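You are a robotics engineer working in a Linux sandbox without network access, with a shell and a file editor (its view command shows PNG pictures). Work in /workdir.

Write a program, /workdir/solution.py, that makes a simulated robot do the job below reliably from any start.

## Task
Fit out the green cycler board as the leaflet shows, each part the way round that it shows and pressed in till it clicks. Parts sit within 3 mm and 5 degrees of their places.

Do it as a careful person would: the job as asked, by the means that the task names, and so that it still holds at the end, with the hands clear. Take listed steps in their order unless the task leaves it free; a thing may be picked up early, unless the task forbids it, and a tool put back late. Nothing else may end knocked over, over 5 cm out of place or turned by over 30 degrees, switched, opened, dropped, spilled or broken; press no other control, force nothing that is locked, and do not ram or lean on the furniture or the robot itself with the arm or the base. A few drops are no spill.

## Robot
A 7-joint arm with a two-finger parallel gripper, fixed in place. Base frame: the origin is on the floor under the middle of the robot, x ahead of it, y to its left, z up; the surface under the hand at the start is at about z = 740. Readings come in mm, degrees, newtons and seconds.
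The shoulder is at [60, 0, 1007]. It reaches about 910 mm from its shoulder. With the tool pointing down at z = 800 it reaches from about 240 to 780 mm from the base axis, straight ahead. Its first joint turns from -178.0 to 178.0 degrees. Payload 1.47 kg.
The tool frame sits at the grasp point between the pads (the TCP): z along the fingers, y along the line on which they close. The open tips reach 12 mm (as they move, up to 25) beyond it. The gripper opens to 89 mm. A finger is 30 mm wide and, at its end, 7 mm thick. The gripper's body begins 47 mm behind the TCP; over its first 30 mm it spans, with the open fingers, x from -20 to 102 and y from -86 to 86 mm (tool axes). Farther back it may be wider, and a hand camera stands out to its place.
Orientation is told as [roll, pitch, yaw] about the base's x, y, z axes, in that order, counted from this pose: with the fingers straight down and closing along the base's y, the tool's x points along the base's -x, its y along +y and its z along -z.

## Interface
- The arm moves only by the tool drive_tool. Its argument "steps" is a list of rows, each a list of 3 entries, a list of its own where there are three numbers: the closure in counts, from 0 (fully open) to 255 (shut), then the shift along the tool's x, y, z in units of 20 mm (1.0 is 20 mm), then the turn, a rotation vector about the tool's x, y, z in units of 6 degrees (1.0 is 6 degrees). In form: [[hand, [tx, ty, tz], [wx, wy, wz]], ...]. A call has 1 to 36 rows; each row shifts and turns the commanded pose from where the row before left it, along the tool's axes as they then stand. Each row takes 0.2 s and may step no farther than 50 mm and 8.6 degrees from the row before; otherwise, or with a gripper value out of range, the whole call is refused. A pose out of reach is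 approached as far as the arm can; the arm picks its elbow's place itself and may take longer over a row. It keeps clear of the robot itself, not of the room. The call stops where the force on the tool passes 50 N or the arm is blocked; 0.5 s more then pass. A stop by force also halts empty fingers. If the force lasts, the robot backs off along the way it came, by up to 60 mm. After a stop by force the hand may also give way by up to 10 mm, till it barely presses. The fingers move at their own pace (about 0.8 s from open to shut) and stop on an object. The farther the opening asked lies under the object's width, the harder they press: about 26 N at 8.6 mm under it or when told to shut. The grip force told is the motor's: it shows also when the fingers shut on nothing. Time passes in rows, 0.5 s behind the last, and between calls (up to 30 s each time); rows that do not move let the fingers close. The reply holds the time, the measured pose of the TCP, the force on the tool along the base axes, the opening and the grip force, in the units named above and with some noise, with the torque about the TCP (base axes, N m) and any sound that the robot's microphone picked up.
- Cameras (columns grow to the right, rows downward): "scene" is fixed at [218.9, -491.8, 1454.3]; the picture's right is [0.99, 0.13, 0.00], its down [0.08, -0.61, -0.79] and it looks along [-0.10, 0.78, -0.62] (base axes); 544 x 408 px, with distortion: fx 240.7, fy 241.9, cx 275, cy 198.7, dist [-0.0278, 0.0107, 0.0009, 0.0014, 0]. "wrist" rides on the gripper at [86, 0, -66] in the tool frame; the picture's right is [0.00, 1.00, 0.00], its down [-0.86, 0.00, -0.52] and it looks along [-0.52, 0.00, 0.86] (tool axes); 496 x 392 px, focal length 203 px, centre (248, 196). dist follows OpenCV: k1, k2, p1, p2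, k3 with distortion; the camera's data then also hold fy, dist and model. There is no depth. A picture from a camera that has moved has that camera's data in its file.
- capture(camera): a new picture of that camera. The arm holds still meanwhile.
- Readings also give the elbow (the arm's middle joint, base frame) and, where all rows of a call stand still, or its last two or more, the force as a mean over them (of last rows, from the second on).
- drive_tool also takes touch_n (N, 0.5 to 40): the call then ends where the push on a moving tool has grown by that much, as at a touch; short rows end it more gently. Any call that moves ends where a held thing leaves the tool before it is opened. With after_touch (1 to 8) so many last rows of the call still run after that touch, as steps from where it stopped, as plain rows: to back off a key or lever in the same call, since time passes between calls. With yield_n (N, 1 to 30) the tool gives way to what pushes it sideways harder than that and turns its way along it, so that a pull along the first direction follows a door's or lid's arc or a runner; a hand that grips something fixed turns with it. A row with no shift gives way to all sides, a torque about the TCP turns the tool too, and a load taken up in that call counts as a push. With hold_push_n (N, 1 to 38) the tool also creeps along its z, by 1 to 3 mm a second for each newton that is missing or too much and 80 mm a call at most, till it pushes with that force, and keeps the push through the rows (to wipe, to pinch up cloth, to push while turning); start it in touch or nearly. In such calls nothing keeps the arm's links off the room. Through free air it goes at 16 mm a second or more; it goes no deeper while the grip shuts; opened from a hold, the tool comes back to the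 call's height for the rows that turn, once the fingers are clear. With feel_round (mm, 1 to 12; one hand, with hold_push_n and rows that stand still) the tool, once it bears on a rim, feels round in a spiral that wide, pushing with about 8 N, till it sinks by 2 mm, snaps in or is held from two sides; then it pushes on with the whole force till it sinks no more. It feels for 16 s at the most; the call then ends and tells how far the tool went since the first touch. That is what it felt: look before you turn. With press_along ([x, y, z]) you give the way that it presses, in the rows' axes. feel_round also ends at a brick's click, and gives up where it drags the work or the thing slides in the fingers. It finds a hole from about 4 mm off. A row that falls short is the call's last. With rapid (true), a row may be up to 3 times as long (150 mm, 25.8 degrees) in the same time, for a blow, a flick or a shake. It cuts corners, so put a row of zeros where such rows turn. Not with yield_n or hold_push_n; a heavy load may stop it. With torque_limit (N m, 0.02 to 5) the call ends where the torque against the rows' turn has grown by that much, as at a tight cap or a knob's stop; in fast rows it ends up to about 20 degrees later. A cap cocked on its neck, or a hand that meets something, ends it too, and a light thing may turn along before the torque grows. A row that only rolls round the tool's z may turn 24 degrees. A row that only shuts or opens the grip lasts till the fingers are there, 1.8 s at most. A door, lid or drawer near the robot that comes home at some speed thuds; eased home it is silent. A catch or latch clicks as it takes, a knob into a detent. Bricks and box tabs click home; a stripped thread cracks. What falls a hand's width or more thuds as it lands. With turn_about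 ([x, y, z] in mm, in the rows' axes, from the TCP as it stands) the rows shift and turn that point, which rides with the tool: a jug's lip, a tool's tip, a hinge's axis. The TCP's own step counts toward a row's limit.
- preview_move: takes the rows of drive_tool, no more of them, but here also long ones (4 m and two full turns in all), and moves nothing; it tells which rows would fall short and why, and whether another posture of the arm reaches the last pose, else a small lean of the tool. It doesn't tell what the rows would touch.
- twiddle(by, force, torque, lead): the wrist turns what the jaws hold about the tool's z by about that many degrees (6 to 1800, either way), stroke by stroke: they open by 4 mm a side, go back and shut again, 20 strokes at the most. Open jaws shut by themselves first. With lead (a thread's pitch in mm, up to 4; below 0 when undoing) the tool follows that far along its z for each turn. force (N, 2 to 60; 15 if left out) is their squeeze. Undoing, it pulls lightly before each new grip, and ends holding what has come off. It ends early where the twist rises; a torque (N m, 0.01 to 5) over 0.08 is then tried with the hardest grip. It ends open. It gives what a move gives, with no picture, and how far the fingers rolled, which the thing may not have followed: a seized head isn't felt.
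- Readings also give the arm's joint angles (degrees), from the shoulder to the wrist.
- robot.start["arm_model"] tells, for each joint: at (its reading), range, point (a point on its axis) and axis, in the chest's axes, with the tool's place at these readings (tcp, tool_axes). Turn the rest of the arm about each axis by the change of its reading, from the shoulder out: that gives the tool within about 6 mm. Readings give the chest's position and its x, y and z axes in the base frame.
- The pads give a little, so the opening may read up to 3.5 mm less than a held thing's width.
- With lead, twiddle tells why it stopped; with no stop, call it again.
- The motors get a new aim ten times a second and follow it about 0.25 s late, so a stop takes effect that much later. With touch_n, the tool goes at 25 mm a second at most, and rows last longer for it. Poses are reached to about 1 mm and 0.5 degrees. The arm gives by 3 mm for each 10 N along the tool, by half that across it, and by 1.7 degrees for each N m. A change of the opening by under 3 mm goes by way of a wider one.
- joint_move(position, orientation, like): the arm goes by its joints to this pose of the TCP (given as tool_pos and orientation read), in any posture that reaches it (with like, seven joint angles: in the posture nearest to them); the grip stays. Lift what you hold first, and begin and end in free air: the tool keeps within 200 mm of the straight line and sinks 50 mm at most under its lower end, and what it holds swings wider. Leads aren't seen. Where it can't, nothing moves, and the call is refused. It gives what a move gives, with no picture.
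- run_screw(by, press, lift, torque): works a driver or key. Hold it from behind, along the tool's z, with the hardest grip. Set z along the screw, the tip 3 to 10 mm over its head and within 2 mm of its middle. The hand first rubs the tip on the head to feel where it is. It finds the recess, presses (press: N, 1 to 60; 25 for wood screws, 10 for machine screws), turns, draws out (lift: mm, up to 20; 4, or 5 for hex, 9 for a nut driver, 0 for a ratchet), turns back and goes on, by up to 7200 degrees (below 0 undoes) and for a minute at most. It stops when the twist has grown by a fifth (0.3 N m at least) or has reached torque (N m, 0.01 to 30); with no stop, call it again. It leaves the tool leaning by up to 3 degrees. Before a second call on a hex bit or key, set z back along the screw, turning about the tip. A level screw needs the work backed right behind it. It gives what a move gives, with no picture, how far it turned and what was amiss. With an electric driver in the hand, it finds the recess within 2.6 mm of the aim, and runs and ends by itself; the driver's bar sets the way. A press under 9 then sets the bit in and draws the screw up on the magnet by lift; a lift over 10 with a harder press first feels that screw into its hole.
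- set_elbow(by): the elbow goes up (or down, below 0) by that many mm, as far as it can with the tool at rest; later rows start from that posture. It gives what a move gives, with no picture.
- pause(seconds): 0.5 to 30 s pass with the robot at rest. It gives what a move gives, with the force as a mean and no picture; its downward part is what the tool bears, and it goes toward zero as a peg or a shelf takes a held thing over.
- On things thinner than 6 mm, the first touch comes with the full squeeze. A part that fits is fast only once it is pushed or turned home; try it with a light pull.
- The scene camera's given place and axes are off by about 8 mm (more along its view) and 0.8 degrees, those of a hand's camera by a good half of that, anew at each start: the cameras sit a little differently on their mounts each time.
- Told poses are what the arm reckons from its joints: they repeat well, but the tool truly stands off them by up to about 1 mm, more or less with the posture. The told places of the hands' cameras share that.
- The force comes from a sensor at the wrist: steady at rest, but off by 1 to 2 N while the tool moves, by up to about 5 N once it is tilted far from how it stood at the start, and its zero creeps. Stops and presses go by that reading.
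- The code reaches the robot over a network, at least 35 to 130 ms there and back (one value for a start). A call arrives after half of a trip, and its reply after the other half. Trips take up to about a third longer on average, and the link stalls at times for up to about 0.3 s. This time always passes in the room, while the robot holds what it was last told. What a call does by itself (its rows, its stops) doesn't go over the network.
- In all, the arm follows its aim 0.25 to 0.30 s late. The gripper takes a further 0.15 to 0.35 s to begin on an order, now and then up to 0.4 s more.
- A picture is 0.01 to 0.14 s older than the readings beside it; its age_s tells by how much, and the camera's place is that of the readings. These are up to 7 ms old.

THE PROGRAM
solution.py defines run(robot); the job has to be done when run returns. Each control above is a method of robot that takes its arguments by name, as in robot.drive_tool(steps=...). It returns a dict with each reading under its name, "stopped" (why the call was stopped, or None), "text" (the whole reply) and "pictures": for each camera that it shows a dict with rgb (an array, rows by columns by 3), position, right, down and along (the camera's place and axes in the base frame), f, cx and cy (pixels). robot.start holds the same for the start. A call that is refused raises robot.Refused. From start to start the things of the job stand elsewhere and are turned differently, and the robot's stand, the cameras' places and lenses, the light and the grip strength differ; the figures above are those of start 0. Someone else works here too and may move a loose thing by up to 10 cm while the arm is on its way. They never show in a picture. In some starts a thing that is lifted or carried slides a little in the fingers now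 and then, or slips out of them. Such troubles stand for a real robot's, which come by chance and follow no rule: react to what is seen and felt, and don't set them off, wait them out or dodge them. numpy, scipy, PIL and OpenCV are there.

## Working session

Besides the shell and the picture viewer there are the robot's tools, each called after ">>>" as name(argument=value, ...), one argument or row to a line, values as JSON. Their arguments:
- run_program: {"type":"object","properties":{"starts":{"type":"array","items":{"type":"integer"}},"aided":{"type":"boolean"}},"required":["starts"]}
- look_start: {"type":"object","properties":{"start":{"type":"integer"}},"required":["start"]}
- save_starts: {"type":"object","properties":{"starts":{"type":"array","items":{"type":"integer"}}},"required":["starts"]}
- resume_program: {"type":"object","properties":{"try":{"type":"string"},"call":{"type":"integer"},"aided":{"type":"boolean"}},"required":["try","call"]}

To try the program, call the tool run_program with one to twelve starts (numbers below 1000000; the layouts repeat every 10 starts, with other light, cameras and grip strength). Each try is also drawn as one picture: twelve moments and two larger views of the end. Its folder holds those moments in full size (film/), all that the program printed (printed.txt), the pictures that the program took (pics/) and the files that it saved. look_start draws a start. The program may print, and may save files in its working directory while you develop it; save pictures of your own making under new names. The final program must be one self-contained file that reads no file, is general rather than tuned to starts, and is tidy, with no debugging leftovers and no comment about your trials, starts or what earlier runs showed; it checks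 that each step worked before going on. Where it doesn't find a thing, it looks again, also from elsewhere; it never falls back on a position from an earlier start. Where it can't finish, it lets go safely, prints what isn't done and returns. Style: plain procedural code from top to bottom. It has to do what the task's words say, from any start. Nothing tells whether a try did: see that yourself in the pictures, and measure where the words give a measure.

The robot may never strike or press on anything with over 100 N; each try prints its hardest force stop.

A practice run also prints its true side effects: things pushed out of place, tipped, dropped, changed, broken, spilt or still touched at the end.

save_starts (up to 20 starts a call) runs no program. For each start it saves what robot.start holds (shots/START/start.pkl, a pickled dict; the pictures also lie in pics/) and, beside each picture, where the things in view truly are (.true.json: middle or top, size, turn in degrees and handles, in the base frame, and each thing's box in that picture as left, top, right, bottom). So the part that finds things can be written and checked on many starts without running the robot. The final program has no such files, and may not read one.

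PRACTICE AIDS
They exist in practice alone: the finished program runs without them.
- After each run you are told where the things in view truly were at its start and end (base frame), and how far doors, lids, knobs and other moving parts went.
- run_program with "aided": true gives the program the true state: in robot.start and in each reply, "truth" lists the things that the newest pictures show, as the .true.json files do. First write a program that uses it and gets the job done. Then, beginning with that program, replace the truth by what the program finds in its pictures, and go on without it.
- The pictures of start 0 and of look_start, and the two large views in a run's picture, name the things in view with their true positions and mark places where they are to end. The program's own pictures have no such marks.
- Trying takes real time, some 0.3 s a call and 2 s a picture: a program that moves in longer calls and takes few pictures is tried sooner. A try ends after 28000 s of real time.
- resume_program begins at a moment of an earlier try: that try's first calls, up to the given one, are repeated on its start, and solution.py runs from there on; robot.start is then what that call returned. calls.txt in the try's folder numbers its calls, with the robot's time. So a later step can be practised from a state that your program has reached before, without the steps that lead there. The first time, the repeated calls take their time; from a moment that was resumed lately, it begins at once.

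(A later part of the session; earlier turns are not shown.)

```bash
cd /workdir; cat src/h_room.py src/e_arm.py
```

```text
# ---------------------------------------------------------------- room for the hand

MAP_LOW, MAP_SIZE = np.array([-680, -360]), (760, 1240)
FINGER_MARGINS, BODY_MARGINS = (0.5, 1.5, 3, 5), (3, 5, 8, 12)


def height_map(things, heights):
    """A map of heights over the bench, by the square mm, with these things added."""
    heights = heights.copy()
    for shape, T in things:
        M = inv(S.board) @ T
        for piece in shape.solids:
            corners = apply(M, corners_of(piece.mid, piece.half))[:, :2] - MAP_LOW
            low, high = (np.clip(edge, 0, MAP_SIZE[::-1]).astype(int) for edge in (corners.min(0), corners.max(0) + 2))
            x, y = np.meshgrid(np.arange(low[0], high[0]) + MAP_LOW[0], np.arange(low[1], high[1]) + MAP_LOW[1])
            sky = apply(inv(M), np.stack([x, y, np.full(x.shape, 500)], -1))
            patch = heights[low[1]:high[1], low[0]:high[0]]
            np.maximum(patch, 500 - cast(sky, np.broadcast_to(np.float32(-M[2, :3]), sky.shape), piece), out=patch)
    return heights


def widened(heights, margins):
    return np.stack([cv2.dilate(heights, np.ones((2 * int(margin) + 1,) * 2, np.uint8)) for margin in margins], -1)


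def lay_ground():
    """Maps the things that stay where they are."""
    S.heights = height_map(S.fixtures + placed(S.fitted), np.zeros(MAP_SIZE, np.float32))
    S.ground_high, S.ground_low = (spread_out(S.heights, np.ones((5, 5), np.uint8)) for spread_out in (cv2.dilate, cv2.erode))
    busy = np.maximum(S.heights, S.clutter.clip(0, 100))
    S.air_for_hand, S.air_for_arm = widened(np.maximum(busy, 54), [15])[..., 0] + 10, widened(np.maximum(busy, 25 * on_bench()), [50])[..., 0] + 60


def room_for(things):
    """The heights that the fingers and the rest of the hand must stay over, for each of their margins."""
    heights = height_map(things, S.heights)
    return SimpleNamespace(heights=heights, fingers=widened(heights, FINGER_MARGINS) + 0.8, body=widened(heights, BODY_MARGINS) + np.float32(BODY_MARGINS),
                           clutter=S.clutter)


def shell(x, y, z, step):
    """Points on the faces of the block that spans these three ranges."""
    axes = [np.linspace(low, high, int(np.ceil(abs(high - low) / step)) + 1) for low, high in (x, y, z)]
    points = np.stack(np.meshgrid(*axes), -1).reshape(-1, 3)
    return points[((points == points.min(0)) | (points == points.max(0))).any(1)]


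def finger_points(opening, step):
    y, z = opening / 2, fingertip(opening)
    one = np.vstack([shell((-15, 15), (y, y + 6.3), (z, z - 15), step), shell((-15, 15), (y, y + 6.3), (z - 20, z - 40), 2 * step),
                     shell((-8.5, 8.5), (y + 7, y + 14), (z - 11.5, z - 42), 2 * step)])
    return np.vstack([one, one * (1, -1, 1)])


def body_points(opening):
    links = np.array([(x, *(np.multiply(a, 1 - t) + np.multiply(b, t))) for wide, outline in finger_outlines(opening)[2:] for x in (-wide, 0, wide)
                      for a, b in zip(outline[:3], outline[1:4]) for t in (0, 0.25, 0.5, 0.75)])
    return np.vstack([links, links * (1, -1, 1), PALM])


PALM = np.vstack([shell((-22, 22), (-50, 50), (-47, -48), 14), shell((-28, 28), (-50, 50), (-85, -86), 14), shell((-35, 35), (-50, 50), (-120, -150), 25),
                  shell((-56, -28), (-16, 16), (-83, -125), 16), shell((68, 106), (-13, 13), (-62, -110), 14), shell((35, 68), (-13, 13), (-105, -130), 26),
                  [(45 * np.cos(a), 45 * np.sin(a), z) for a in np.arange(12) * np.pi / 6 for z in range(-190, -300, -25)]])


def depths_in(levels, tools, points):
    """For each pose of the tool, how deep these points of it reach into a map of heights, or into each of a stack of maps."""
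    places = apply(np.float32(inv(S.board) @ tools), points)
    cells = (places[..., :2] - MAP_LOW + 0.5).astype(int)
    heights = levels[cells[..., 1].clip(0, MAP_SIZE[0] - 1), cells[..., 0].clip(0, MAP_SIZE[1] - 1)]
    return (heights - places[..., 2].reshape(places.shape[:2] + (1,) * (levels.ndim - 2))).max(1, initial=-1e6)


def crowding(room, tools, opening, step=3.0):
    """For each pose of the hand: 0 with room to spare, more the nearer it comes to things, infinite where it would touch them."""
    fingers, body = finger_points(opening, step), body_points(opening)
    near = np.hstack([depths_in(room.fingers, tools, fingers), depths_in(room.body, tools, body)]) > 0
    unsure = depths_in(room.clutter, tools, fingers).clip(0) / 12 + (depths_in(room.clutter, tools, body) + 5).clip(0) / 4
    return np.where(near[:, 0] | near[:, 4], np.inf, near @ (0, 1.2, 0.5, 0.2, 0, 0.6, 0.3, 0.15) + unsure)


def arm_depths(joints):
    """For each posture, how far the wrist and the forearm are too low over what lies under them."""
    points = forward(joints)[1]
    return np.max([depths_in(S.air_for_arm, np.array([shift(place) for place in points[:, 5] + t * (points[:, 3] - points[:, 5])]), np.zeros((1, 3)))
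                   for t in (0, 0.25, 0.5)], 0)


def hand_and_load():
    """Points that outline the hand and what it holds, in the tool's frame."""
    load = [apply(S.load, S.held.shape.corners)] if S.held else []
    return np.vstack([finger_points(S.opening, 99), finger_points(np.interp(S.closure, COUNTS[::-1], OPENINGS[::-1]), 99), body_points(OPENINGS[-1]), *load])


def aloft(tool):
    """A pose straight above this one, in which the hand and what it holds are clear of the parts on the bench and on the board."""
    return shift(0, 0, max(0, S.board[2, 3] + 76 - apply(tool, hand_and_load())[:, 2].min())) @ tool


def upright(tool, share):
    """A pose with this share of its lean taken out."""
    return shift(tool[:3, 3]) @ turn(np.cross(tool[:3, 2], -UP) + 1e-9, share * tilt_of(tool)) @ pose(tool[:3, :3])


def porches(tool, joints):
    """Ways from a pose to where the arm can swing: straight up, then perhaps forward, away from the leaflet, and upright.
    Each with its length, its poses, and the posture at its end."""
    ways, outline = [], hand_and_load()
    clutter, back = widened(S.clutter.clip(0, 100), [10])[..., 0] + 10, apply(inv(S.board), tool[:3, 3])[1]
    for forth in np.unique((back - np.array([300, 90, 20, -50, -120])).clip(0)):
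        line = np.array([shift(-t * S.board[:3, 1]) @ aloft(tool) for t in np.linspace(0, forth, 12)])
        least = depths_in(clutter, line, outline).max().clip(0)
        for higher, share in itertools.product((0, 30, 80), (0, 0.5, 1) if tilt_of(tool) > 15 else (0,)):
            over, front = shift(0, 0, least + higher) @ line[[0, -1]]
            ways.append((forth + 1.5 * higher + 200 * share, [over, front, upright(front, share)]))
    ends, good = solve_joints(np.array([poses[-1] for _, poses in ways]), np.tile(joints, (len(ways), 1)), 20)
    return [SimpleNamespace(length=length, poses=poses, joints=end) for (length, poses), end, fine in zip(ways, ends, good) if fine]


def pass_through(poses):
    """Takes the tool through these poses, leaving out those that it is at already. Whether it came to the last."""
    steps = [pose_after for before, pose_after in zip([S.tool, *poses], poses) if not alike(before, pose_after, 1.5)]
    if steps:
        move(*steps)
    return alike(S.tool, poses[-1], 3)


def can_swing(start, end):
    """Whether the arm stays well clear of everything as it goes by its joints from one posture to another."""
    joints = np.linspace(start, end, 8 + int(np.abs(end - start).max() / 0.06))
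    return depths_in(S.air_for_hand, forward(joints)[0], hand_and_load()).max() < 0 and arm_depths(joints).max() < 0


def alike(one, other, within):
    return np.linalg.norm((one - other)[:3, 3]) < within and angle_between(one, other) < within


def swing_across(goal, joints):
    """Goes by the joints to a pose, in shorter stages where a long one is refused, and by rows where a short one is. Whether it got there."""
    left, refusals = 1 + int(np.abs(joints - S.joints).max() / 2.1), 0
    while left:
        posture = S.joints + (joints - S.joints) / left
        tool = goal if left == 1 else forward(posture[None])[0][0]
        try:
            stopped = swing(tool, posture)["stopped"]
        except S.robot.Refused:
            note("refused", left, np.degrees(S.joints).round(), np.degrees(posture).round())  #DEV
            refusals += 1
            if refusals < 5 and np.abs(posture - S.joints).max() > 0.3:
                left *= 2
                continue
            stopped = move(tool, stride=5, touch_n=12)["stopped"] or not can_swing(S.joints, joints)
        if stopped:
            return False
        left -= 1
    return True


def route(outs, ins):
    """The shortest way out and way in between which the arm can swing, if need be by way of a high, plain posture."""
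    pairs = sorted(itertools.product(outs, ins), key=lambda pair: pair[0].length + pair[1].length)
    for out, into in pairs:
        if out.length + into.length < 330 and can_swing(out.joints, into.joints):
            return out, [], into
    if pairs:
        ends = np.array([end.joints for end in pairs[0]])
        high = np.r_[bearing_of(forward(ends)[0]).mean(), np.radians((-15, 0, 115, 0, 80)), ends[:, 6].mean()]
        out, into = (next((end for end in sorted(some, key=lambda end: end.length) if can_swing(end.joints, high)), None) for some in (outs, ins))
        if out and into:
            return out, [high], into
    return None, [], None


def unfold():
    """Takes the tool up, to the front and upright, out of a posture from which the arm cannot swing."""
    over, (x, y, _) = aloft(S.tool), apply(inv(S.board), S.tool[:3, 3])
    front = shift(S.board[:3, 1] * min(-40 - y, 0) + 30 * UP) @ over
    note("unfold", np.degrees(S.joints).round())  #DEV
    pass_through([over, front, pose(upright(over, 1)[:3, :3], apply(S.board, (np.clip(x, -250, 250), -40, 240)))])


def can_follow(goal):
    return "every row is in reach" in S.robot.preview_move(steps=rows_through([goal], 10))["text"]


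def sidestep():
    """Where the arm cannot take the tool straight up, leads it up slantwise. Whether it did."""
    outward = np.r_[unit(S.tool[:2, 3] - S.arm.points[0, :2]), 0]
    for degrees in () if can_follow(shift(30 * UP) @ S.tool) else (0, 180, 90, -90):
        goal = shift(apply(turn("z", degrees), 40 * outward) + 20 * UP) @ S.tool
        if can_follow(goal):
            note("sidestep", degrees)  #DEV
            return not move(goal, stride=5, touch_n=6)["stopped"]
    return False


def travel(goal, joints=None):
    """Takes the tool up, across and down to a pose. Whether it got there."""
    if np.linalg.norm((S.tool - goal)[:2, 3]) < 12 and angle_between(S.tool, goal) < 12:
        return pass_through([goal])
    ins, S.stopped = porches(goal, postures(goal[None])[0][0] if joints is None else joints), ""
    for _ in range(6 if ins else 0):
        start, outs = S.tool, porches(S.tool, S.joints)
        for out in outs:
            out.joints = S.joints if alike(out.poses[-1], S.tool, 2) else out.joints
        out, high, into = route(outs, ins)
        if out is None and S.tool[2, 3] < S.board[2, 3] + 220:
            unfold()
        elif out and pass_through(out.poses) and can_swing(S.joints, [*high, into.joints][0]):
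            arrived = all(swing_across(forward(posture[None])[0][0], posture) for posture in high) and swing_across(into.poses[-1], into.joints)
            if out.length + into.length > 200 or high or np.abs(S.joints - into.joints).max() > 0.3: note("way", round(out.length), round(into.length), "high" * len(high), np.degrees(S.joints - into.joints).round())  #DEV
            return arrived and pass_through([*into.poses[::-1], goal])
        if S.stopped or (alike(S.tool, start, 3) and not sidestep()):
            break
    note("no way", spot(S.tool), spot(goal))  #DEV
    return False


# ---------------------------------------------------------------- the arm

FINGERS_DOWN = np.diag([-1.0, 1.0, -1.0])
CAMERA_IN_TOOL = (86.4, 0, -66.2)
COUNTS, OPENINGS = (255, 220, 190, 160, 130, 100, 50, 0), (0, 11.9, 22.7, 32.8, 43.9, 54, 72, 88.9)


def read_arm(start):
    arm, chest = start["arm_model"], pose(np.array(start["chest axes"]).T, start["chest position"])
    axes = unit(np.array(arm["axis"]) @ chest[:3, :3].T)
    tool = chest @ pose(Rotation.from_matrix(np.array(arm["tool_axes"]).T).as_matrix(), arm["tcp"])
    return SimpleNamespace(at=np.radians(arm["at"]), range=np.radians(arm["range"]), points=apply(chest, arm["point"]), axes=axes,
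                           cross=np.cross(np.eye(3), axes[:, None]), tool=tool)


def forward(joints):
    """For each row of joint angles: the tool's pose, and a point and the direction of each joint's axis."""
    arm = S.arm
    T, points, axes = np.tile(np.eye(4), (len(joints), 1, 1)), [], []
    for k, change in enumerate((joints - arm.at).T[:, :, None, None]):
        points.append(T[:, :3, :3] @ arm.points[k] + T[:, :3, 3])
        axes.append(T[:, :3, :3] @ arm.axes[k])
        T[:, :3, :3] = T[:, :3, :3] @ (np.eye(3) + np.sin(change) * arm.cross[k] + (1 - np.cos(change)) * (arm.cross[k] @ arm.cross[k]))
        T[:, :3, 3] = points[-1] - T[:, :3, :3] @ arm.points[k]
    return T @ arm.tool, np.stack(points, 1), np.stack(axes, 1)


def bearing_of(tools):
    return np.arctan2(tools[:, 1, 3] - S.arm.points[0, 1], tools[:, 0, 3] - S.arm.points[0, 0])


def from_column(tools):
    """How far the wrist behind each tool pose is from the column that the arm stands on."""
    wrist = tools[:, :3, 3] - 270 * tools[:, :3, 2] - S.arm.points[0]
    return np.hypot(np.linalg.norm(wrist[:, :2], axis=1), wrist[:, 2].clip(0))


def solve_joints(tools, joints, rounds=40):
    """Joint angles near the given ones that reach the tool poses with the elbow up, and whether they do."""
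    bearing = bearing_of(tools)
    low, high = (S.arm.range + (0.12, -0.12)).T
    for n in range(rounds):
        reached, points, axes = forward(joints)
        turned = Rotation.from_matrix(tools[:, :3, :3] @ reached[:, :3, :3].transpose(0, 2, 1)).as_rotvec()
        error = np.hstack([(tools - reached)[:, :3, 3] / 300, turned])
        J = np.concatenate([np.cross(axes, reached[:, None, :3, 3] - points) / 300, axes], 2)
        wish = np.zeros_like(joints)
        if n < rounds - 8:
            wish[:, 0], wish[:, 2] = 0.2 * (bearing - joints[:, 0]), -0.2 * joints[:, 2]
        for _ in range(2):
            rest = error[..., None] - J.transpose(0, 2, 1) @ wish[..., None]
            step = wish + (J @ np.linalg.solve(J.transpose(0, 2, 1) @ J + 1e-3 * np.eye(6), rest))[..., 0]
            J[((joints <= low) & (step < 0)) | ((joints >= high) & (step > 0))] = 0
        step *= 0.5 / np.maximum(np.abs(step).max(1, keepdims=True), 0.5)
        joints = np.clip(joints + step, low, high)
    return joints, (np.linalg.norm(error, axis=1) < 2e-3) & (from_column(tools) > 200)


def strain(joints, tools):
    """How far postures are from plain ones: the elbow over the line to the tool, the joints clear of their stops, the wrist clear of the column."""
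    near_stops = (0.45 - np.abs(joints[..., None] - S.arm.range)).clip(0).sum((1, 2)) + (-0.5 - joints[:, 5]).clip(0) + 4 * (joints[:, 3] - 2.8).clip(0)
    twisted = (joints[:, 0] - bearing_of(tools)) ** 2 + 0.3 * joints[:, 2] ** 2 + 0.1 * joints[:, 4] ** 2
    return twisted + 2 * near_stops + (290 - from_column(tools)).clip(0) / 8


def postures(tools):
    """A plain posture for each tool pose, and whether there is one."""
    seeds = np.array([[[bearing, 0, 0, 1.6, 0, 1.4, roll] for roll in (-1.8, 1.8)] for bearing in bearing_of(tools)])
    joints, good = solve_joints(np.repeat(tools, 2, 0), seeds.reshape(-1, 7))
    best = np.where(good, strain(joints, np.repeat(tools, 2, 0)), np.inf).reshape(-1, 2).argmin(1) + 2 * np.arange(len(tools))
    return joints[best], good[best]


def take_reading(reply):
    S.tool = pose(Rotation.from_euler("xyz", reply["orientation"], degrees=True).as_matrix() @ FINGERS_DOWN, reply["tool_pos"] + S.bias)
    S.joints, S.opening, S.force, S.torque = np.radians(reply["joint angles"]), reply["opening"], np.array(reply["ft_force"]), np.array(reply["ft_torque"])
    heard, S.stopped = str(reply.get("heard")), reply["stopped"] or ""
    S.latched += heard.count("snap") + heard.count("click") - heard.count("pop")
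    S.jolts += "passed its limit" in S.stopped or "blocked" in S.stopped
    if reply["stopped"] or reply.get("heard"): note("   >", str(reply["stopped"]).split(";")[0].replace("the force on the tool", "F")[:70], reply.get("heard"), S.force.round(1), S.opening)  #DEV
    return reply


def rows_through(goals, stride):
    rows, here = [], S.tool
    for goal in goals:
        whole = offset(here, goal)
        n = int(max(1, np.ceil(np.linalg.norm(whole[:3]) / stride), np.ceil(np.degrees(np.linalg.norm(whole[3:])) / 8)))
        between = nudged(here, np.arange(n + 1)[:, None] / n * whole)
        rows += [[S.closure, (step[:3] / 20).tolist(), (np.degrees(step[3:]) / 6).tolist()] for step in offset(between[:-1], between[1:])] + still(1)
        here = goal
    return rows


def still(count):
    return [[S.closure, [0, 0, 0], [0, 0, 0]]] * count


def drive(rows, **options):
    for first in range(0, len(rows), 36):
        reply = take_reading(S.robot.drive_tool(steps=rows[first:first + 36], **options))
        if reply["stopped"]:
            break
    return reply


def move(*goals, stride=30, **options):
    """Takes the tool through these poses on straight lines."""
    return drive(rows_through(goals, stride), **options)


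def settle(goal, within=0.3):
    """Takes out what is left between the tool and a pose that it has all but reached."""
    for _ in range(4):
        left = offset(S.tool, goal)
        if np.linalg.norm(left[:3]) < within and np.degrees(np.linalg.norm(left[3:])) < within:
            break
        move(goal)


def aim_opening(width):
    S.closure = int(round(np.interp(width, OPENINGS, COUNTS)))


def set_opening(width):
    aim_opening(width)
    drive(still(1))
    drive(still(2))


def swing(goal, joints):
    angles = Rotation.from_matrix(goal[:3, :3] @ FINGERS_DOWN).as_euler("xyz", degrees=True)
    return take_reading(S.robot.joint_move(position=(goal[:3, 3] - S.bias).tolist(), orientation=angles.tolist(), like=np.degrees(joints).tolist()))


def photograph():
    drive(still(1))
    return view_of(S.robot.capture(camera="wrist")["pictures"]["wrist"])


def view_of(picture):
    """A picture of the hand camera, made ready for measuring. The tool's readings are brought into line with the camera's place."""
    S.pictures += 1
    drift = (picture["position"] - apply(S.tool, CAMERA_IN_TOOL)).clip(-2, 2) / min(S.pictures, 10)
    S.bias, S.tool = S.bias + drift, shift(drift) @ S.tool
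    view = SimpleNamespace(rgb=picture["rgb"], f=picture["f"], centre=np.array([picture["cx"], picture["cy"]]) - 0.5, lens=None,
                           told=camera_pose(picture), tool=S.tool, opening=S.opening)
    view.cam = view.told @ S.mount
    view.depth = hand_depths(view)
    keep(view)  #DEV
    return view
```

```bash
cd /workdir; cat src/i_look.py; cat dev/dbg_tail.py
```

```text
# ---------------------------------------------------------------- looking

SURVEY = ((130, -140, 160), (280, -140, 30), (380, -90, 180), (380, 70, 60), (290, 190, 90), (280, 170, 200), (200, 0, -60), (-30, -140, 0),
          (-200, -140, 120), (-200, 20, 0), (-290, 190, 70), (-310, 190, -60), (-410, 90, 180), (-400, -60, 60), (-360, -140, 200))
SLIDE = 4.0


def on_board(x, y, z=0.0):
    return apply(S.board, (x, y, z))


def slanted(bearing, degrees):
    """A direction that is this far off straight down, toward a bearing in the board's frame."""
    return (S.board @ turn("z", bearing) @ turn("y", -degrees))[:3, :3] @ -UP


def viewpoints(target, way, distance, room, floor):
    """Poses of the hand, with their postures, from which the camera looks at a target along about this way; best first."""
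    bearing = np.degrees(np.arctan2(target[1], target[0]))
    tools, costs = [], []
    for lean in (0, 15, 30, 45):
        for roll in range(0, 360, 15):
            R = (turn("z", bearing) @ turn("y", -lean) @ turn("z", roll))[:3, :3] @ FINGERS_DOWN
            for slant in (8, 20, 32):
                sight = R @ (-np.sin(np.radians(slant)), 0, np.cos(np.radians(slant)))
                tool = pose(R, target - distance * sight - R @ CAMERA_IN_TOOL)
                tools.append(shift(0, 0, max(0, S.board[2, 3] + floor - tool[2, 3])) @ tool)
                sight = unit(target - apply(tools[-1], CAMERA_IN_TOOL))
                costs.append(np.degrees(np.arccos(min(sight @ way, 1))) / 10 + lean / 30 + abs(slant - 26) / 30 + (tools[-1] - tool)[2, 3] / 30)
    tools = np.array(tools)
    costs = costs + 3 * crowding(room, shift(0, 0, -12) @ tools, OPENINGS[-1], 10)
    order = np.argsort(costs)
    for chunk in np.array_split(order[np.isfinite(costs[order])], 8):
        if len(chunk):
            joints, good = postures(tools[chunk])
            yield from zip(tools[chunk][good], joints[good])


def look_at(target, way, distance, floor):
    """A view of a place, taken with the tool at least this high over the bench; None if the arm finds no way to take one."""
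    room = room_for(placed(S.loose))
    aim_opening(OPENINGS[-1])
    for tool, joints in itertools.islice(viewpoints(target, way, distance, room, floor), 6):
        if travel(tool, joints):
            return photograph()
    return None


def looks_at(target, ways, distance, floor):
    return [stage(view) for view in (look_at(target, slanted(*way), distance, floor) for way in ways) if view is not None]


def survey(turned):
    """Views of the whole bench round the board."""
    return [view for x, y, bearing in SURVEY for view in looks_at(on_board(x, y, 10), [(bearing + turned, 20)], 215, 130)]


def furnish(board, holders):
    S.board, S.holders = board, holders
    S.fixtures = [(BOARD, board)] + [(shape, board @ place) for shape, place in BACKDROP] + [(HOLDER, T) for T in holders]
    lay_ground()


def find_board(start):
    """Finds the board, and the hand camera's true place by looking at the board from several sides. Gives those views."""
    scene = start["pictures"]["scene"]
    views = [view_of(start["pictures"]["wrist"]),
             SimpleNamespace(rgb=scene["rgb"], f=scene["f"], centre=np.array([scene["cx"], scene["cy"]]) - 0.5, cam=camera_pose(scene),
                             lens=scene.get("dist"), depth=np.full(scene["rgb"].shape[:2], 1e6, np.float32))]
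    for _ in range(3):
        furnish(search_board(views, BENCH_HEIGHT, S.tool[:2, 3], 460, 5)[0], [])
        fresh = [look_at(on_board(0, -5, 22), slanted(*way), 190, 90) for way in ((90, 5), (0, 38), (180, 38), (-90, 30), (70, 35))]
        fits = [(view, *board_in_view(view, S.board)) for view in fresh if view is not None]
        good = [(view, board) for view, board, share in fits if share > 0.35]
        if len(good) >= 3:
            board, S.mount = calibrate(*zip(*good), BENCH_HEIGHT)
            furnish(board, [])
            return [stage(view) for view, _ in good]
        views += [view for view, _, _ in fits]
    return None


def rest_of(part):
    return [other for other in S.loose + S.fitted if other is not part]


def close_views(views, part):
    return views_round(views, part.shape, middle_of(part), part.shape.body.half.max() + 20, placed(rest_of(part)))


def lose(part):
    """Strikes a part off the lists, to be looked for round where it last was."""
    S.loose, S.fitted = ([other for other in parts if other is not part] for parts in (S.loose, S.fitted))
    S.traces.append(middle_of(part))
    note("lost", part.shape.name, spot(part.pose))  #DEV


def borne_out(part, view):
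    """How well a view bears out that a part is where it was; 0 if it shows too little of that place."""
    borne, shown = colour_fit(close_views([view], part), part.shape, part.pose[None], False)
    return borne[0] / shown[0] if shown[0] > 1.2 * np.prod(part.shape.body.half) ** (2 / 3) else 0


def gone(part, view):
    """Whether a view clearly shows something else where a part was."""
    return borne_out(part, view) < -0.35


def review(view):
    """Strikes off the loose parts that should be in plain sight in a view and are not."""
    for part in list(S.loose):
        pixel, depth = project(view, apply(inv(view.cam), middle_of(part)))
        if in_picture(view, pixel, depth, 60) and depth < 240 and gone(part, view):
            lose(part)


def look_again(wanted):
    """Looks for missing parts: round where they last were, then, if the wanted kind is not found there, all over the bench."""
    traces, S.traces = S.traces, []
    for trace in traces:
        if missing():
            x, y = np.clip(apply(inv(S.board), trace)[:2], *np.transpose(BENCH) + [[30], [-30]])
            views = looks_at(on_board(x, y, 10), [(20, 22), (160, 22), (-90, 15)], 230, 130)
            for view in views:
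                review(view)
            take_stock(views, np.clip([(x - 160, x + 160), (y - 160, y + 160)], *np.transpose(BENCH)[:, :, None]), 0.72)
    for turned in (90, 0):
        if not any(part.shape is wanted for part in S.loose):
            views = survey(turned) + looks_at(on_board(0, 0, 22), [(turned, 20), (turned + 180, 20)], 200, 110)
            for view in views:
                review(view)
            take_stock(views, BENCH, 0.55)
    S.traces = []


def refit(part, views):
    """Works a part's pose out anew from these views, whichever way up."""
    vars(part).update(vars(locate(views, part.shape, middle_of(part), placed(rest_of(part)), [part.pose])), views=views)
    note("refit", part.shape.name, len(views), spot(part.pose), "c%.2f e%.2f lead %.2f" % (part.colour, part.edges, part.lead))  #DEV


def examine(part):
    """Looks at a part from nearby, from more sides as long as its pose is in doubt. Whether it is the part that it was taken for."""
    first, views = np.degrees(np.arctan2(*(inv(S.board) @ part.pose)[1::-1, 2])) if abs(part.pose[2, 2]) < 0.8 else 20, []
    before = middle_of(part)
    for n, bearing in enumerate((180, 0, 90, 270)):
        if (part.sure > 0.78 and part.lead > 0.1 and n != 1) or (n == 3 and part.sure < 0.6):
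            break
        views += looks_at(middle_of(part), [(first + bearing, 40)], 145, 70)
        if views and gone(part, views[-1]):
            lose(part)
            return False
        refit(part, views + best_views(part.views, middle_of(part), 5 - len(views)) if n == 0 else best_views(views + part.views[n:], middle_of(part), 5))
    if part.sure < 0.6:
        S.mistakes += [(part.shape, before), (part.shape, middle_of(part))]
        lose(part)
    return part.sure >= 0.6


def stiffness(mm, degrees):
    """Weights that hold a fit to a pose by about this much, along and about each axis of a part."""
    return np.diag(np.r_[np.ones(3) / np.square(mm), np.ones(3) / np.radians(degrees) ** 2])


def track(part, view):
    """Fits a part's pose to one more view, close to where it was. Whether that view bears it out."""
    views = close_views([view], part)
    if not views or gone(part, view):
        return False
    fit = judge(views, part.shape, refine(views, part.shape, part.pose[None], [4, 3, 2, 2, 2], (part.pose, stiffness(0.6, 1.2))))
    note("track", np.r_[(fit.pose - part.pose)[:3, 3], angle_between(fit.pose, part.pose)].round(1), "c%.2f e%.2f" % (fit.colour, fit.edges))  #DEV
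    keep_fit(view, fit)  #DEV
    if fit.sure < 0.62:
        return False
    part.pose, part.views = fit.pose, [view] + part.views[:4]
    return True


def fit_in_hand(part, view, grip):
    """Sees how a held part sits between the pads, and gives the tool's pose in the part's frame. As one view tells little along its line of
    sight, it gives two, the likelier first: as taken, and slid a little toward the fingertips. For a part that has slid far it gives a rough one."""
    shape, due, axes = part.shape, view.tool @ inv(grip), np.kron(np.eye(2), grip[:3, :3])
    part.pose = due
    views, (x, y, z), middle = close_views([view], part), view.tool[:3, :3].T, shift(middle_of(part))

    def fit_near(T, starts, mm, degrees):
        return judge(views, shape, refine(views, shape, np.array(starts), [3, 3, 2, 2, 2], (T, axes @ stiffness(mm, degrees) @ axes.T)))

    out = shift(SLIDE * z) @ due
    held = fit_near(due, [due], (0.25, 0.7, 0.25), (0.3, 1, 0.3))
    slid = fit_near(out, [shift(a * x) @ out for a in (-4, -1, 2, 5)], (2, 0.7, 0.2), (0.3, 1.2, 0.3))
    Ts = np.array([shift(a * x + b * z) @ middle @ turn(y, c) @ inv(middle) @ due for a in (-6, 0, 6) for b in (0, 5, 10) for c in (-30, -15, 0, 15, 30)])
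    Ts = climb(views, shape, best_of(views, shape, Ts, 10, True), [2, 1.5, 1], np.array([np.r_[x, 0, 0, 0], np.r_[z, 0, 0, 0], np.r_[0, 0, 0, y]]))
    far = fit_near(out, Ts, (10, 0.7, 10), (0.3, 30, 0.3))
    aside = np.linalg.norm(np.cross(middle_of(slid) - middle[:3, 3], unit(middle[:3, 3] - view.cam[:3, 3])))
    fit = slid if aside > 1.4 and slid.edges + slid.colour / 3 > held.edges + held.colour / 3 + 0.05 else held
    fit = far if far.colour > max(held.colour, slid.colour) + 0.7 else fit
    note("in hand", *["%s c%.2f e%.2f" % (((middle_of(f) - middle[:3, 3]) @ view.tool[:3, :3]).round(1), f.colour, f.edges) for f in (held, slid, far)], "%.1f" % aside, "%.0f" % angle_between(fit.pose, due), "far" if fit is far else "slid" if fit is slid else "")  #DEV
    keep_fit(view, fit)  #DEV
    keep_due(view, due)  #DEV
    part.pose, S.load = fit.pose, inv(view.tool) @ fit.pose
    return [inv(one.pose) @ view.tool for one in ([far] if fit is far else [slid, held] if fit is slid else [held, slid])]


def board_here(view):
    """The board's pose as this view has it."""
    near = cut(view, None, None, placed(S.loose + S.fitted))
    return refine([near], BOARD, S.board[None], [3, 2, 2], (S.board, stiffness((1, 1, 0.2), (0.02, 0.02, 0.05))))[0]


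# ---- dev only
import pickle, time
np.set_printoptions(precision=1, suppress=True, linewidth=200)
KEPT, FITS, T0, LOG = [], [], time.process_time(), []
def note(*a):
    line = "%4.0f #%d " % (getattr(S, "now", 0), len(KEPT) - 1) + " ".join(str(x) for x in a)
    if hasattr(S, "robot"):
        with open("log.txt", "a") as f: print(line, file=f)
    elif getattr(S, "verbose", 0): print(line)
def show6(A, B): return offset(A, B) * [1, 1, 1, 57.3, 57.3, 57.3]
def spot(T, ref=None):
    if ref is not None: return show6(ref, T)
    M = inv(S.board) @ T
    return "%s t%.0f y%.0f" % (M[:3, 3].round(), np.degrees(np.arccos(np.clip(M[2, 2], -1, 1))), np.degrees(np.arctan2(M[1, 0], M[0, 0])))
def keep(view):
    view.n = len(KEPT)
    KEPT.append(dict(rgb=view.rgb, f=view.f, centre=view.centre, told=view.told, tool=view.tool, opening=view.opening,
                     loose=[(p.shape.name, p.pose) for p in S.loose], fitted=[(p.shape.name, p.pose) for p in S.fitted]))
def keep_fit(view, fit): FITS.append((view.n, fit.shape.name, fit.pose))
def keep_due(view, due):
    if view.n < len(KEPT): KEPT[view.n]["due"] = due
def finish():
    pickle.dump(dict(views=KEPT, fits=FITS, board=S.board, mount=S.mount, holders=[T for _, T in S.fixtures[5:]], clutter=S.clutter, rests=getattr(S, "rests", [])), open("out.pkl", "wb"))
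    note("end; cpu %.0f" % (time.process_time() - T0), "fitted", len(S.fitted))
def photograph():
    drive(still(1)); r = S.robot.capture(camera="wrist"); v = view_of(r["pictures"]["wrist"]); KEPT[-1]["truth"] = r.get("truth"); return v
_take, _run = take_reading, run
class Abort(BaseException): pass
HITS = []
def take_reading(reply):
    S.now = reply.get("t", 0)
    _take(reply)
    if "passed its limit" in str(reply["stopped"]) or "blocked" in str(reply["stopped"]): HITS.append(1)
    S.calls = getattr(S, "calls", 0) + 1
    if S.calls > 2400 or len(HITS) >= MAX_HITS or S.now > MAX_TIME or len(KEPT) > MAX_PICS:
        try: view_of(S.robot.capture(camera="wrist")["pictures"]["wrist"])
        except Exception: pass
        raise Abort("hits %d t %.0f pics %d" % (len(HITS), S.now, len(KEPT)))
    return reply
MAX_HITS, MAX_TIME, MAX_PICS = 10, 3400, 280
def run(robot):
    try: _run(robot)
    except Abort as e:
        note("ABORT", e); print("ABORT", e); finish()
    except Exception:
        import traceback; note(traceback.format_exc()); finish(); raise
```

```bash
cd /workdir; ls runs/061_start93/pics | head -8; ls runs/061_start93/pics | tail -4; cat dev/pv.py; sed -n 600,970p runs/061_start93/calls.txt | awk '{printf "%s ", $1":"$2":"substr($4,1,3)} NR%16==0{print ""}' | head -40
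```

```text
000_scene.json
000_scene.png
000_wrist.json
000_wrist.png
006_wrist.json
006_wrist.png
013_wrist.json
013_wrist.png
992_wrist.json
992_wrist.png
997_wrist.json
997_wrist.png
# usage: pv.py RUNDIR ncols scale n1 n2 ... ; n or n:z (zoom on fitted part)
import sys,glob; sys.path.insert(0,'/workdir/dev')
from off import *
def load(run):
    d=sorted(glob.glob(f'/workdir/runs/{run}*'),key=len)[0]; return pickle.load(open(d+'/out.pkl','rb'))
def vw(o,n):
    c=o['views'][n]; v=SimpleNamespace(**c); v.lens=None; v.cam=v.told@o['mount']; v.depth=hand_depths(v); return v
def kind(n): return [k for k in KINDS if k.name==n][0]
if __name__=='__main__':
    o=load(sys.argv[1]); nc=int(sys.argv[2]); sc=float(sys.argv[3]); ims=[]
    W,H=int(496*sc),int(392*sc)
    for a in sys.argv[4:]:
        p=a.split(':'); n=int(p[0]); v=vw(o,n)
        if len(p)==1: im=cv2.resize(gam(v.rgb),(W,H),interpolation=cv2.INTER_AREA if sc<1 else cv2.INTER_CUBIC)
        else:
            fs=[f for f in o['fits'] if f[0]==n]
            if len(p)>3: P=apply(o['board'],[float(x) for x in p[2].split(',')]); half=float(p[3]); items=[]
            else:
                sh=kind(fs[-1][1]); P=apply(fs[-1][2],sh.body.mid); half=float(p[2]) if len(p)>2 else sh.body.half.max()+16; items=[(sh,fs[-1][2])]
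            z=zoomv(v,P,half,H,items if p[1]=='z' else ()); im=np.zeros((H,W,3),'u1'); im[:,:H]=z
        cv2.putText(im,a.split(':')[0],(3,14),0,.5,(255,255,0),1); ims.append(im)
    if all(':' in a for a in sys.argv[4:]): ims=[i[:,:H] for i in ims]
    save('a',grid(ims,nc))
600:933.6:dri 601:935.1:dri 602:937.8:joi 603:940.4:joi 604:941.7:dri 605:942.5:dri 606:942.6:cap 607:944.3:dri 608:945.3:dri 609:946.4:dri 610:947.4:dri 611:948.5:dri 612:950.5:dri 613:953.4:dri 614:954.6:dri 615:955.9:dri 
616:957.0:dri 617:958.8:dri 618:959.8:dri 619:961.9:dri 620:962.7:dri 621:962.8:cap 622:970.0:joi 623:972.9:dri 624:973.7:dri 625:973.8:cap 626:976.2:dri 627:977.5:dri 628:979.3:dri 629:981.3:dri 630:982.4:dri 631:985.7:dri 
632:987.6:dri 633:988.6:dri 634:990.7:dri 635:992.5:dri 636:994.3:joi 637:997.3:dri 638:998.9:dri 639:999.0:cap 640:1001.2:dri 641:1002.7:joi 642:1003.9:dri 643:1004.8:dri 644:1004.9:cap 645:1008.4:dri 646:1009.5:joi 647:1010.8:dri 
648:1011.6:dri 649:1011.7:cap 650:1014.0:dri 651:1015.1:joi 652:1016.4:dri 653:1017.2:dri 654:1017.4:cap 655:1021.3:dri 656:1022.4:joi 657:1023.7:dri 658:1024.5:dri 659:1024.6:cap 660:1027.2:dri 661:1028.4:joi 662:1029.6:dri 663:1030.5:dri 
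664:1030.6:cap 665:1034.4:dri 666:1035.6:joi 667:1036.8:dri 668:1037.7:dri 669:1037.8:cap 670:1040.2:dri 671:1041.3:joi 672:1042.6:dri 673:1043.4:dri 674:1043.5:cap 675:1047.0:dri 676:1048.1:joi 677:1049.4:dri 678:1050.2:dri 679:1050.3:cap 
680:1052.7:dri 681:1053.9:joi 682:1055.1:dri 683:1056.0:dri 684:1056.1:cap 685:1059.5:dri 686:1060.6:joi 687:1061.9:dri 688:1062.7:dri 689:1062.8:cap 690:1065.2:dri 691:1066.4:joi 692:1067.6:dri 693:1068.5:dri 694:1068.6:cap 695:1071.8:dri 
696:1073.0:joi 697:1074.2:dri 698:1075.1:dri 699:1075.2:cap 700:1077.5:dri 701:1078.7:joi 702:1080.0:dri 703:1080.8:dri 704:1080.9:cap 705:1084.5:dri 706:1085.7:joi 707:1086.9:dri 708:1087.8:dri 709:1087.8:cap 710:1090.3:dri 711:1091.4:joi 
712:1092.7:dri 713:1093.5:dri 714:1093.6:cap 715:1097.3:dri 716:1098.6:joi 717:1099.9:dri 718:1100.7:dri 719:1100.8:cap 720:1103.4:dri 721:1104.6:joi 722:1106.0:dri 723:1106.8:dri 724:1107.0:cap 725:1110.8:dri 726:1111.9:joi 727:1113.2:dri 
728:1114.0:dri 729:1114.1:cap 730:1116.8:dri 731:1118.0:joi 732:1119.2:dri 733:1120.1:dri 734:1120.2:cap 735:1124.2:dri 736:1125.5:joi 737:1126.7:dri 738:1127.6:dri 739:1127.7:cap 740:1130.3:dri 741:1131.5:joi 742:1132.8:dri 743:1133.6:dri 
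744:1133.7:cap 745:1137.6:dri 746:1138.8:joi 747:1140.0:dri 748:1140.8:dri 749:1141.0:cap 750:1143.6:dri 751:1144.8:joi 752:1146.0:dri 753:1146.8:dri 754:1147.0:cap 755:1152.2:dri 756:1154.1:joi 757:1155.4:dri 758:1156.2:dri 759:1156.3:cap 
760:1157.5:dri 761:1158.5:dri 762:1159.5:dri 763:1160.6:dri 764:1161.8:dri 765:1163.5:dri 766:1165.0:dri 767:1166.0:dri 768:1168.8:dri 769:1171.3:dri 770:1172.6:dri 771:1174.7:joi 772:1175.7:dri 773:1176.6:dri 774:1176.7:cap 775:1179.1:dri 
776:1180.2:dri 777:1181.2:dri 778:1182.3:dri 779:1183.3:dri 780:1186.1:dri 781:1187.3:dri 782:1188.4:dri 783:1190.4:dri 784:1191.3:dri 785:1191.4:cap 786:1194.3:dri 787:1196.8:joi 788:1199.3:joi 789:1201.8:joi 790:1203.0:dri 791:1203.9:dri 
792:1204.0:cap 793:1205.1:dri 794:1206.2:dri 795:1207.4:dri 796:1209.1:dri 797:1210.3:dri 798:1211.4:dri 799:1214.2:dri 800:1216.7:dri 801:1218.1:dri 802:1219.3:joi 803:1220.3:dri 804:1221.2:dri 805:1221.3:cap 806:1222.9:dri 807:1225.5:dri 
808:1226.8:dri 809:1227.8:dri 810:1229.9:dri 811:1230.8:dri 812:1230.8:cap 813:1232.8:dri 814:1234.9:joi 815:1236.5:dri 816:1236.6:cap 817:1237.9:joi 818:1238.8:dri 819:1238.9:cap 820:1240.3:joi 821:1241.1:dri 822:1241.2:cap 823:1244.6:joi 
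824:1247.3:joi 825:1249.2:dri 826:1250.1:dri 827:1250.2:cap 828:1253.2:dri 829:1254.4:joi 830:1255.6:dri 831:1256.5:dri 832:1256.6:cap 833:1261.1:dri 834:1262.2:joi 835:1263.5:dri 836:1264.3:dri 837:1264.4:cap 838:1267.4:dri 839:1268.5:joi 
840:1269.8:dri 841:1270.6:dri 842:1270.7:cap 843:1275.4:dri 844:1276.6:joi 845:1277.8:dri 846:1278.7:dri 847:1278.8:cap 848:1281.8:dri 849:1282.9:joi 850:1284.2:dri 851:1285.0:dri 852:1285.1:cap 853:1290.0:dri 854:1291.2:joi 855:1292.5:dri 
856:1293.3:dri 857:1293.4:cap 858:1296.4:dri 859:1297.5:joi 860:1298.8:dri 861:1299.6:dri 862:1299.8:cap 863:1304.5:dri 864:1305.6:joi 865:1306.8:dri 866:1307.7:dri 867:1307.8:cap 868:1311.0:dri 869:1312.1:joi 870:1313.4:dri 871:1314.2:dri 
872:1314.3:cap 873:1319.0:dri 874:1320.2:joi 875:1321.5:dri 876:1322.3:dri 877:1322.4:cap 878:1325.4:dri 879:1326.5:joi 880:1327.8:dri 881:1328.7:dri 882:1328.8:cap 883:1333.5:dri 884:1334.6:joi 885:1335.9:dri 886:1336.7:dri 887:1336.8:cap 
888:1339.8:dri 889:1341.0:joi 890:1342.3:dri 891:1343.1:dri 892:1343.2:cap 893:1348.1:dri 894:1349.3:joi 895:1350.5:dri 896:1351.4:dri 897:1351.5:cap 898:1354.4:dri 899:1355.6:joi 900:1356.8:dri 901:1357.7:dri 902:1357.8:cap 903:1362.5:dri 
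904:1363.6:joi 905:1364.9:dri 906:1365.7:dri 907:1365.8:cap 908:1368.8:dri 909:1369.9:joi 910:1371.2:dri 911:1372.0:dri 912:1372.1:cap 913:1376.7:dri 914:1377.9:joi 915:1379.1:dri 916:1380.0:dri 917:1380.1:cap 918:1383.1:dri 919:1384.3:joi 
920:1385.7:dri 921:1386.6:dri 922:1386.7:cap 923:1391.4:dri 924:1392.6:joi 925:1393.8:dri 926:1394.7:dri 927:1394.8:cap 928:1397.7:dri 929:1398.9:joi 930:1400.1:dri 931:1401.0:dri 932:1401.1:cap 933:1405.7:dri 934:1406.9:joi 935:1408.1:dri 
936:1409.0:dri 937:1409.1:cap 938:1412.0:dri 939:1413.2:joi 940:1414.4:dri 941:1415.3:dri 942:1415.4:cap 943:1420.2:dri 944:1421.3:joi 945:1422.6:dri 946:1423.5:dri 947:1423.5:cap 948:1426.4:dri 949:1427.6:joi 950:1428.8:dri 951:1429.7:dri 
952:1429.8:cap 953:1434.7:dri 954:1437.7:joi 955:1440.7:joi 956:1441.6:dri 957:1441.7:cap 958:1443.8:joi 959:1445.4:dri 960:1445.5:cap 961:1446.9:joi 962:1447.8:dri 963:1447.9:cap 964:1449.3:dri 
```

```bash
cd /workdir; ls runs/061_start93/pics | grep png | sort -n | tr '\n' ' ' | sed 's/_wrist.png//g'; cat runs/061_start93/pics/992_wrist.json; cat dev/replan.py; cat dev/off.py | head -60
```

```text
000_scene.png 000 006 013 018 021 026 030 033 039 042 047 053 058 061 068 074 078 083 089 094 099 105 120 134 139 154 164 171 188 201 208 222 235 243 257 270 276 290 301 307 325 332 338 356 362 367 380 387 394 407 420 425 440 452 458 473 481 487 499 511 517 531 543 548 561 569 574 590 602 608 624 637 643 659 674 678 693 698 703 708 713 718 723 729 734 739 744 749 754 759 764 769 775 780 785 790 795 800 805 810 815 831 842 849 863 870 874 877 880 885 890 895 900 905 911 916 921 926 931 936 941 946 951 956 962 967 972 977 982 987 992 997 1002 1007 1013 1018 1021 1024 {"position": [864.0, 81.3, 889.8], "right": [0.7858, -0.4418, 0.4329], "down": [-0.5705, -0.7881, 0.2314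], "along": [0.2389, -0.4287, -0.8713], "f": 202.8, "cx": 248.0, "cy": 196.0, "age_s": 0.03}# replan.py RUN view shape-name [view shape-name ...]: plan_move offline
import sys; sys.path.insert(0,'/workdir/dev')
from pv import *
def scene(run,n):
    o=load(run); st=pickle.load(open('/workdir/shots/%d/start.pkl'%(int(run.split('start')[1])%10),'rb')); c=o['views'][n]
    mk=lambda L:[SimpleNamespace(shape=kind(a),pose=T,tries=0) for a,T in L]
    vars(S).update(arm=read_arm(st), loose=mk(c['loose']), fitted=mk(c['fitted']), clutter=o['clutter'], failures=[], mount=o['mount'], tint=np.zeros(3), held=None, rests=o['rests'], mistakes=[])
    S.grips=getattr(S,'grips',{}); furnish(o['board'],o['holders']); return o
def tell(p):
    seat=S.board@shift(next(at for k,at in STEPS if k is p.shape and not is_taken(at)))
    t=time.process_time(); plan=plan_move(p,seat,[q for q in S.loose if q is not p])
    if plan is None: print(p.shape.name,spot(p.pose),'NO PLAN %.1fs'%(time.process_time()-t)); return
    J=postures(plan.pick[None])[0]
    print(p.shape.name,spot(p.pose),'%.1f'%plan.cost,'seat' if plan.seated else 'rest','tilt',tilt_of(plan.pick).round(),tilt_of(plan.place).round(),np.round(plan.openings),np.degrees(J[0]).round(),spot(plan.place),'%.1fs'%(time.process_time()-t))
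    return plan
if __name__=='__main__':
    for n,name in zip(sys.argv[2::2],sys.argv[3::2]):
        scene(sys.argv[1],int(n))
        for p in S.loose:
            if name in p.shape.name: tell(p)
import sys,pickle,time; sys.path.insert(0,'/workdir/dev')
from sol import *
import sol
np.set_printoptions(precision=2,suppress=True,linewidth=170)
def save(n,im): cv2.imwrite(f'/tmp/{n}.png',np.ascontiguousarray(im[:,:,::-1]))
def grid(ims,nc):
    ims=list(ims)
    while len(ims)%nc: ims.append(ims[0]*0)
    return np.vstack([np.hstack(ims[i:i+nc]) for i in range(0,len(ims),nc)])
def gam(im,g=.7): return (255*(im/255.)**g).astype('u1')
def tool_of(st): return pose(Rotation.from_euler('xyz',st['orientation'],degrees=True).as_matrix()@np.diag([-1.,1,-1]),st['tool_pos'])
def mkview(c,he=np.eye(4),bias=None):
    w=c['pictures']['wrist']; st=c.get('state',c)
    v=SimpleNamespace(rgb=w['rgb'],f=w['f'],centre=np.array([w['cx'],w['cy']])-.5,told=camera_pose(w),tool=tool_of(st),opening=st['opening'],tag=c.get('tag'),truth=c.get('truth'))
    v.tool=v.tool.copy(); v.tool[:3,3]=v.told[:3,3]-v.tool[:3,:3]@CAMERA_IN_TOOL
    v.lens=None; v.cam=v.told@he; v.slopes=slopes_of(v.rgb); v.depth=hand_depths(v); return v
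def zoomv(v,P,half=26,n=260,items=(),screens=()):
    t=v.cam[:3,3]; a=unit(P-t); r=unit(np.cross(a,[1e-3,0,1.])); d=np.cross(a,r); dist=np.linalg.norm(P-t)
    g=(np.arange(n)+.5-n/2)/n*2*half; X,Y=np.meshgrid(g,g)
    uv,dd=project(v,apply(inv(v.cam),P+X[...,None]*r+Y[...,None]*d))
    im=gam(cv2.remap(v.rgb,uv[...,0].astype('f4'),uv[...,1].astype('f4'),cv2.INTER_CUBIC))
    for sh,T in items:
        s=edges_seen(v,sh,T[None])[0]; Q=apply(T,sh.edges[s,:3])-t
        xy=np.c_[Q@r,Q@d]/(Q@a)[:,None]*dist/(2*half)*n+n/2-.5
        for p in xy: cv2.circle(im,tuple(int(k) for k in np.round(p*4)),4,(255,0,255),-1,cv2.LINE_AA,2)
    return im
def mkscene(c):
    w=c['pictures']['scene']; return SimpleNamespace(rgb=w['rgb'],f=w['f'],centre=np.array([w['cx'],w['cy']])-.5,cam=camera_pose(w),lens=w.get('dist'),depth=np.full(w['rgb'].shape[:2],1e6,'f4'))
def bpose(u,v,yaw=0): return turn('z',-45)@shift(u,v,740)@turn('z',yaw)
def show6(A,B): return offset(A,B)*[1,1,1,57.3,57.3,57.3]
def calib(V,rough):
    r=[board_in_view(v,rough) for v in V]; ok=[i for i,x in enumerate(r) if x[1]>.25]
    b,m=calibrate([V[i] for i in ok],[r[i][0] for i in ok],740); return b,m,np.array([x[1] for x in r])
def setup(s,f=None,first=1):
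    cal=pickle.load(open('/workdir/dev/cal.pkl','rb')); B,m=cal[s]; S.board=B; S.mount=m; S.tint=np.zeros(3); S.clutter=np.zeros(MAP_SIZE,np.float32)
    S.fixtures=[(BOARD,B),*[(sh,B@T) for sh,T in BACKDROP]]
    V=[stage(mkview(c,m)) for c in pickle.load(open(f or f'/workdir/runs/004_start{s}/out.pkl','rb'))[first:]]
    H=find_holders(V); S.fixtures+=[(HOLDER,T) for T in H]; S.fitted=[]; S.loose=[]; S.mistakes=[]; S.held=None; lay_ground()
    return [stage(v) for v in V]
TR=pickle.load(open('/workdir/dev/truth.pkl','rb'))
def truths(s,shape): return [e for e in TR[s%10] if e['name'].startswith(shape.name)]
def setup30(s): return setup(s,f'/workdir/runs/015_start{s}/out.pkl')
def bbox_mid(shape,T): c=shape.corners; return apply(T,(c.min(0)+c.max(0))/2)

def err(shape,T,e):
    tilt=np.degrees(np.arccos(np.clip(T[2,2],-1,1))); yaw=np.degrees(np.arctan2(T[1,0],T[0,0]))
    per=1e-3 if shape.round else 360/len(shape.fits)
    return np.linalg.norm(bbox_mid(shape,T)-e['centre']),tilt-e.get('tilt',0),(yaw-e.get('yaw',0)+per/2)%per-per/2
def world(L):
    w=pickle.load(open(f'/workdir/dev/world{L}.pkl','rb')); B=S.board=w['board']; S.clutter=w['clutter']; S.rests=w['rests']; S.failures=[]; S.grips=getattr(S,'grips',{}); S.fitted=[]; S.held=None
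    S.fixtures=[(BOARD,B),*[(sh,B@T) for sh,T in BACKDROP],*[(HOLDER,T) for T in w['holders']]]; lay_ground()
    S.loose=[SimpleNamespace(shape=[k for k in KINDS if k.name==n][0],pose=T) for n,T in w['loose']]
    S.arm=read_arm(pickle.load(open(f'/workdir/shots/{L}/start.pkl','rb')))
```

```bash
cd /workdir; cat > dev/raw.py <<'E'
# raw.py RUN_startN ncols scale id id ... : contact sheet of a try's own pics -> /tmp/a.png
import sys,glob,cv2,numpy as np
d=sorted(glob.glob(f'/workdir/runs/{sys.argv[1]}*'),key=len)[0]; nc=int(sys.argv[2]); sc=float(sys.argv[3]); ims=[]
for a in sys.argv[4:]:
    im=cv2.imread(f'{d}/pics/{int(a):03d}_wrist.png'); im=(255*(im/255.)**.75).astype('u1'); im=cv2.resize(im,None,fx=sc,fy=sc,interpolation=cv2.INTER_AREA if sc<1 else cv2.INTER_CUBIC)
    cv2.putText(im,a,(3,14),0,.5,(0,255,255),1); ims.append(im)
while len(ims)%nc: ims.append(ims[0]*0)
cv2.imwrite('/tmp/a.png',np.vstack([np.hstack(ims[i:i+nc]) for i in range(0,len(ims),nc)]))
E
grep -n capture runs/061_start93/calls.txt | awk '{print $2}' | tr '\n' ' '; python dev/raw.py 061_start93 3 0.9 608 624 637 643 659 674 678 693 698
```

```text
10.3 19.3 25.6 29.4 36.0 46.0 50.1 56.0 59.3 63.4 69.0 74.0 77.3 86.4 94.9 97.9 103.3 110.2 117.9 125.0 163.4 184.6 201.2 208.1 229.5 242.4 253.5 276.9 292.7 300.2 321.5 337.3 352.2 373.2 388.8 399.4 420.1 433.6 444.1 470.1 478.7 488.2 510.3 519.1 526.7 543.8 552.2 562.2 582.8 599.0 607.7 629.4 646.2 655.0 680.0 689.2 697.3 715.9 729.8 738.9 760.3 774.1 780.9 803.4 811.9 819.0 842.7 856.2 867.4 890.2 907.3 918.3 942.6 962.8 973.8 999.0 1004.9 1011.7 1017.4 1024.6 1030.6 1037.8 1043.5 1050.3 1056.1 1062.8 1068.6 1075.2 1080.9 1087.8 1093.6 1100.8 1107.0 1114.1 1120.2 1127.7 1133.7 1141.0 1147.0 1156.3 1176.7 1191.4 1204.0 1221.3 1230.8 1236.6 1238.9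 1241.2 1250.2 1256.6 1264.4 1270.7 1278.8 1285.1 1293.4 1299.8 1307.8 1314.3 1322.4 1328.8 1336.8 1343.2 1351.5 1357.8 1365.8 1372.1 1380.1 1386.7 1394.8 1401.1 1409.1 1415.4 1423.5 1429.8 1441.7 1445.5 1447.9 
```

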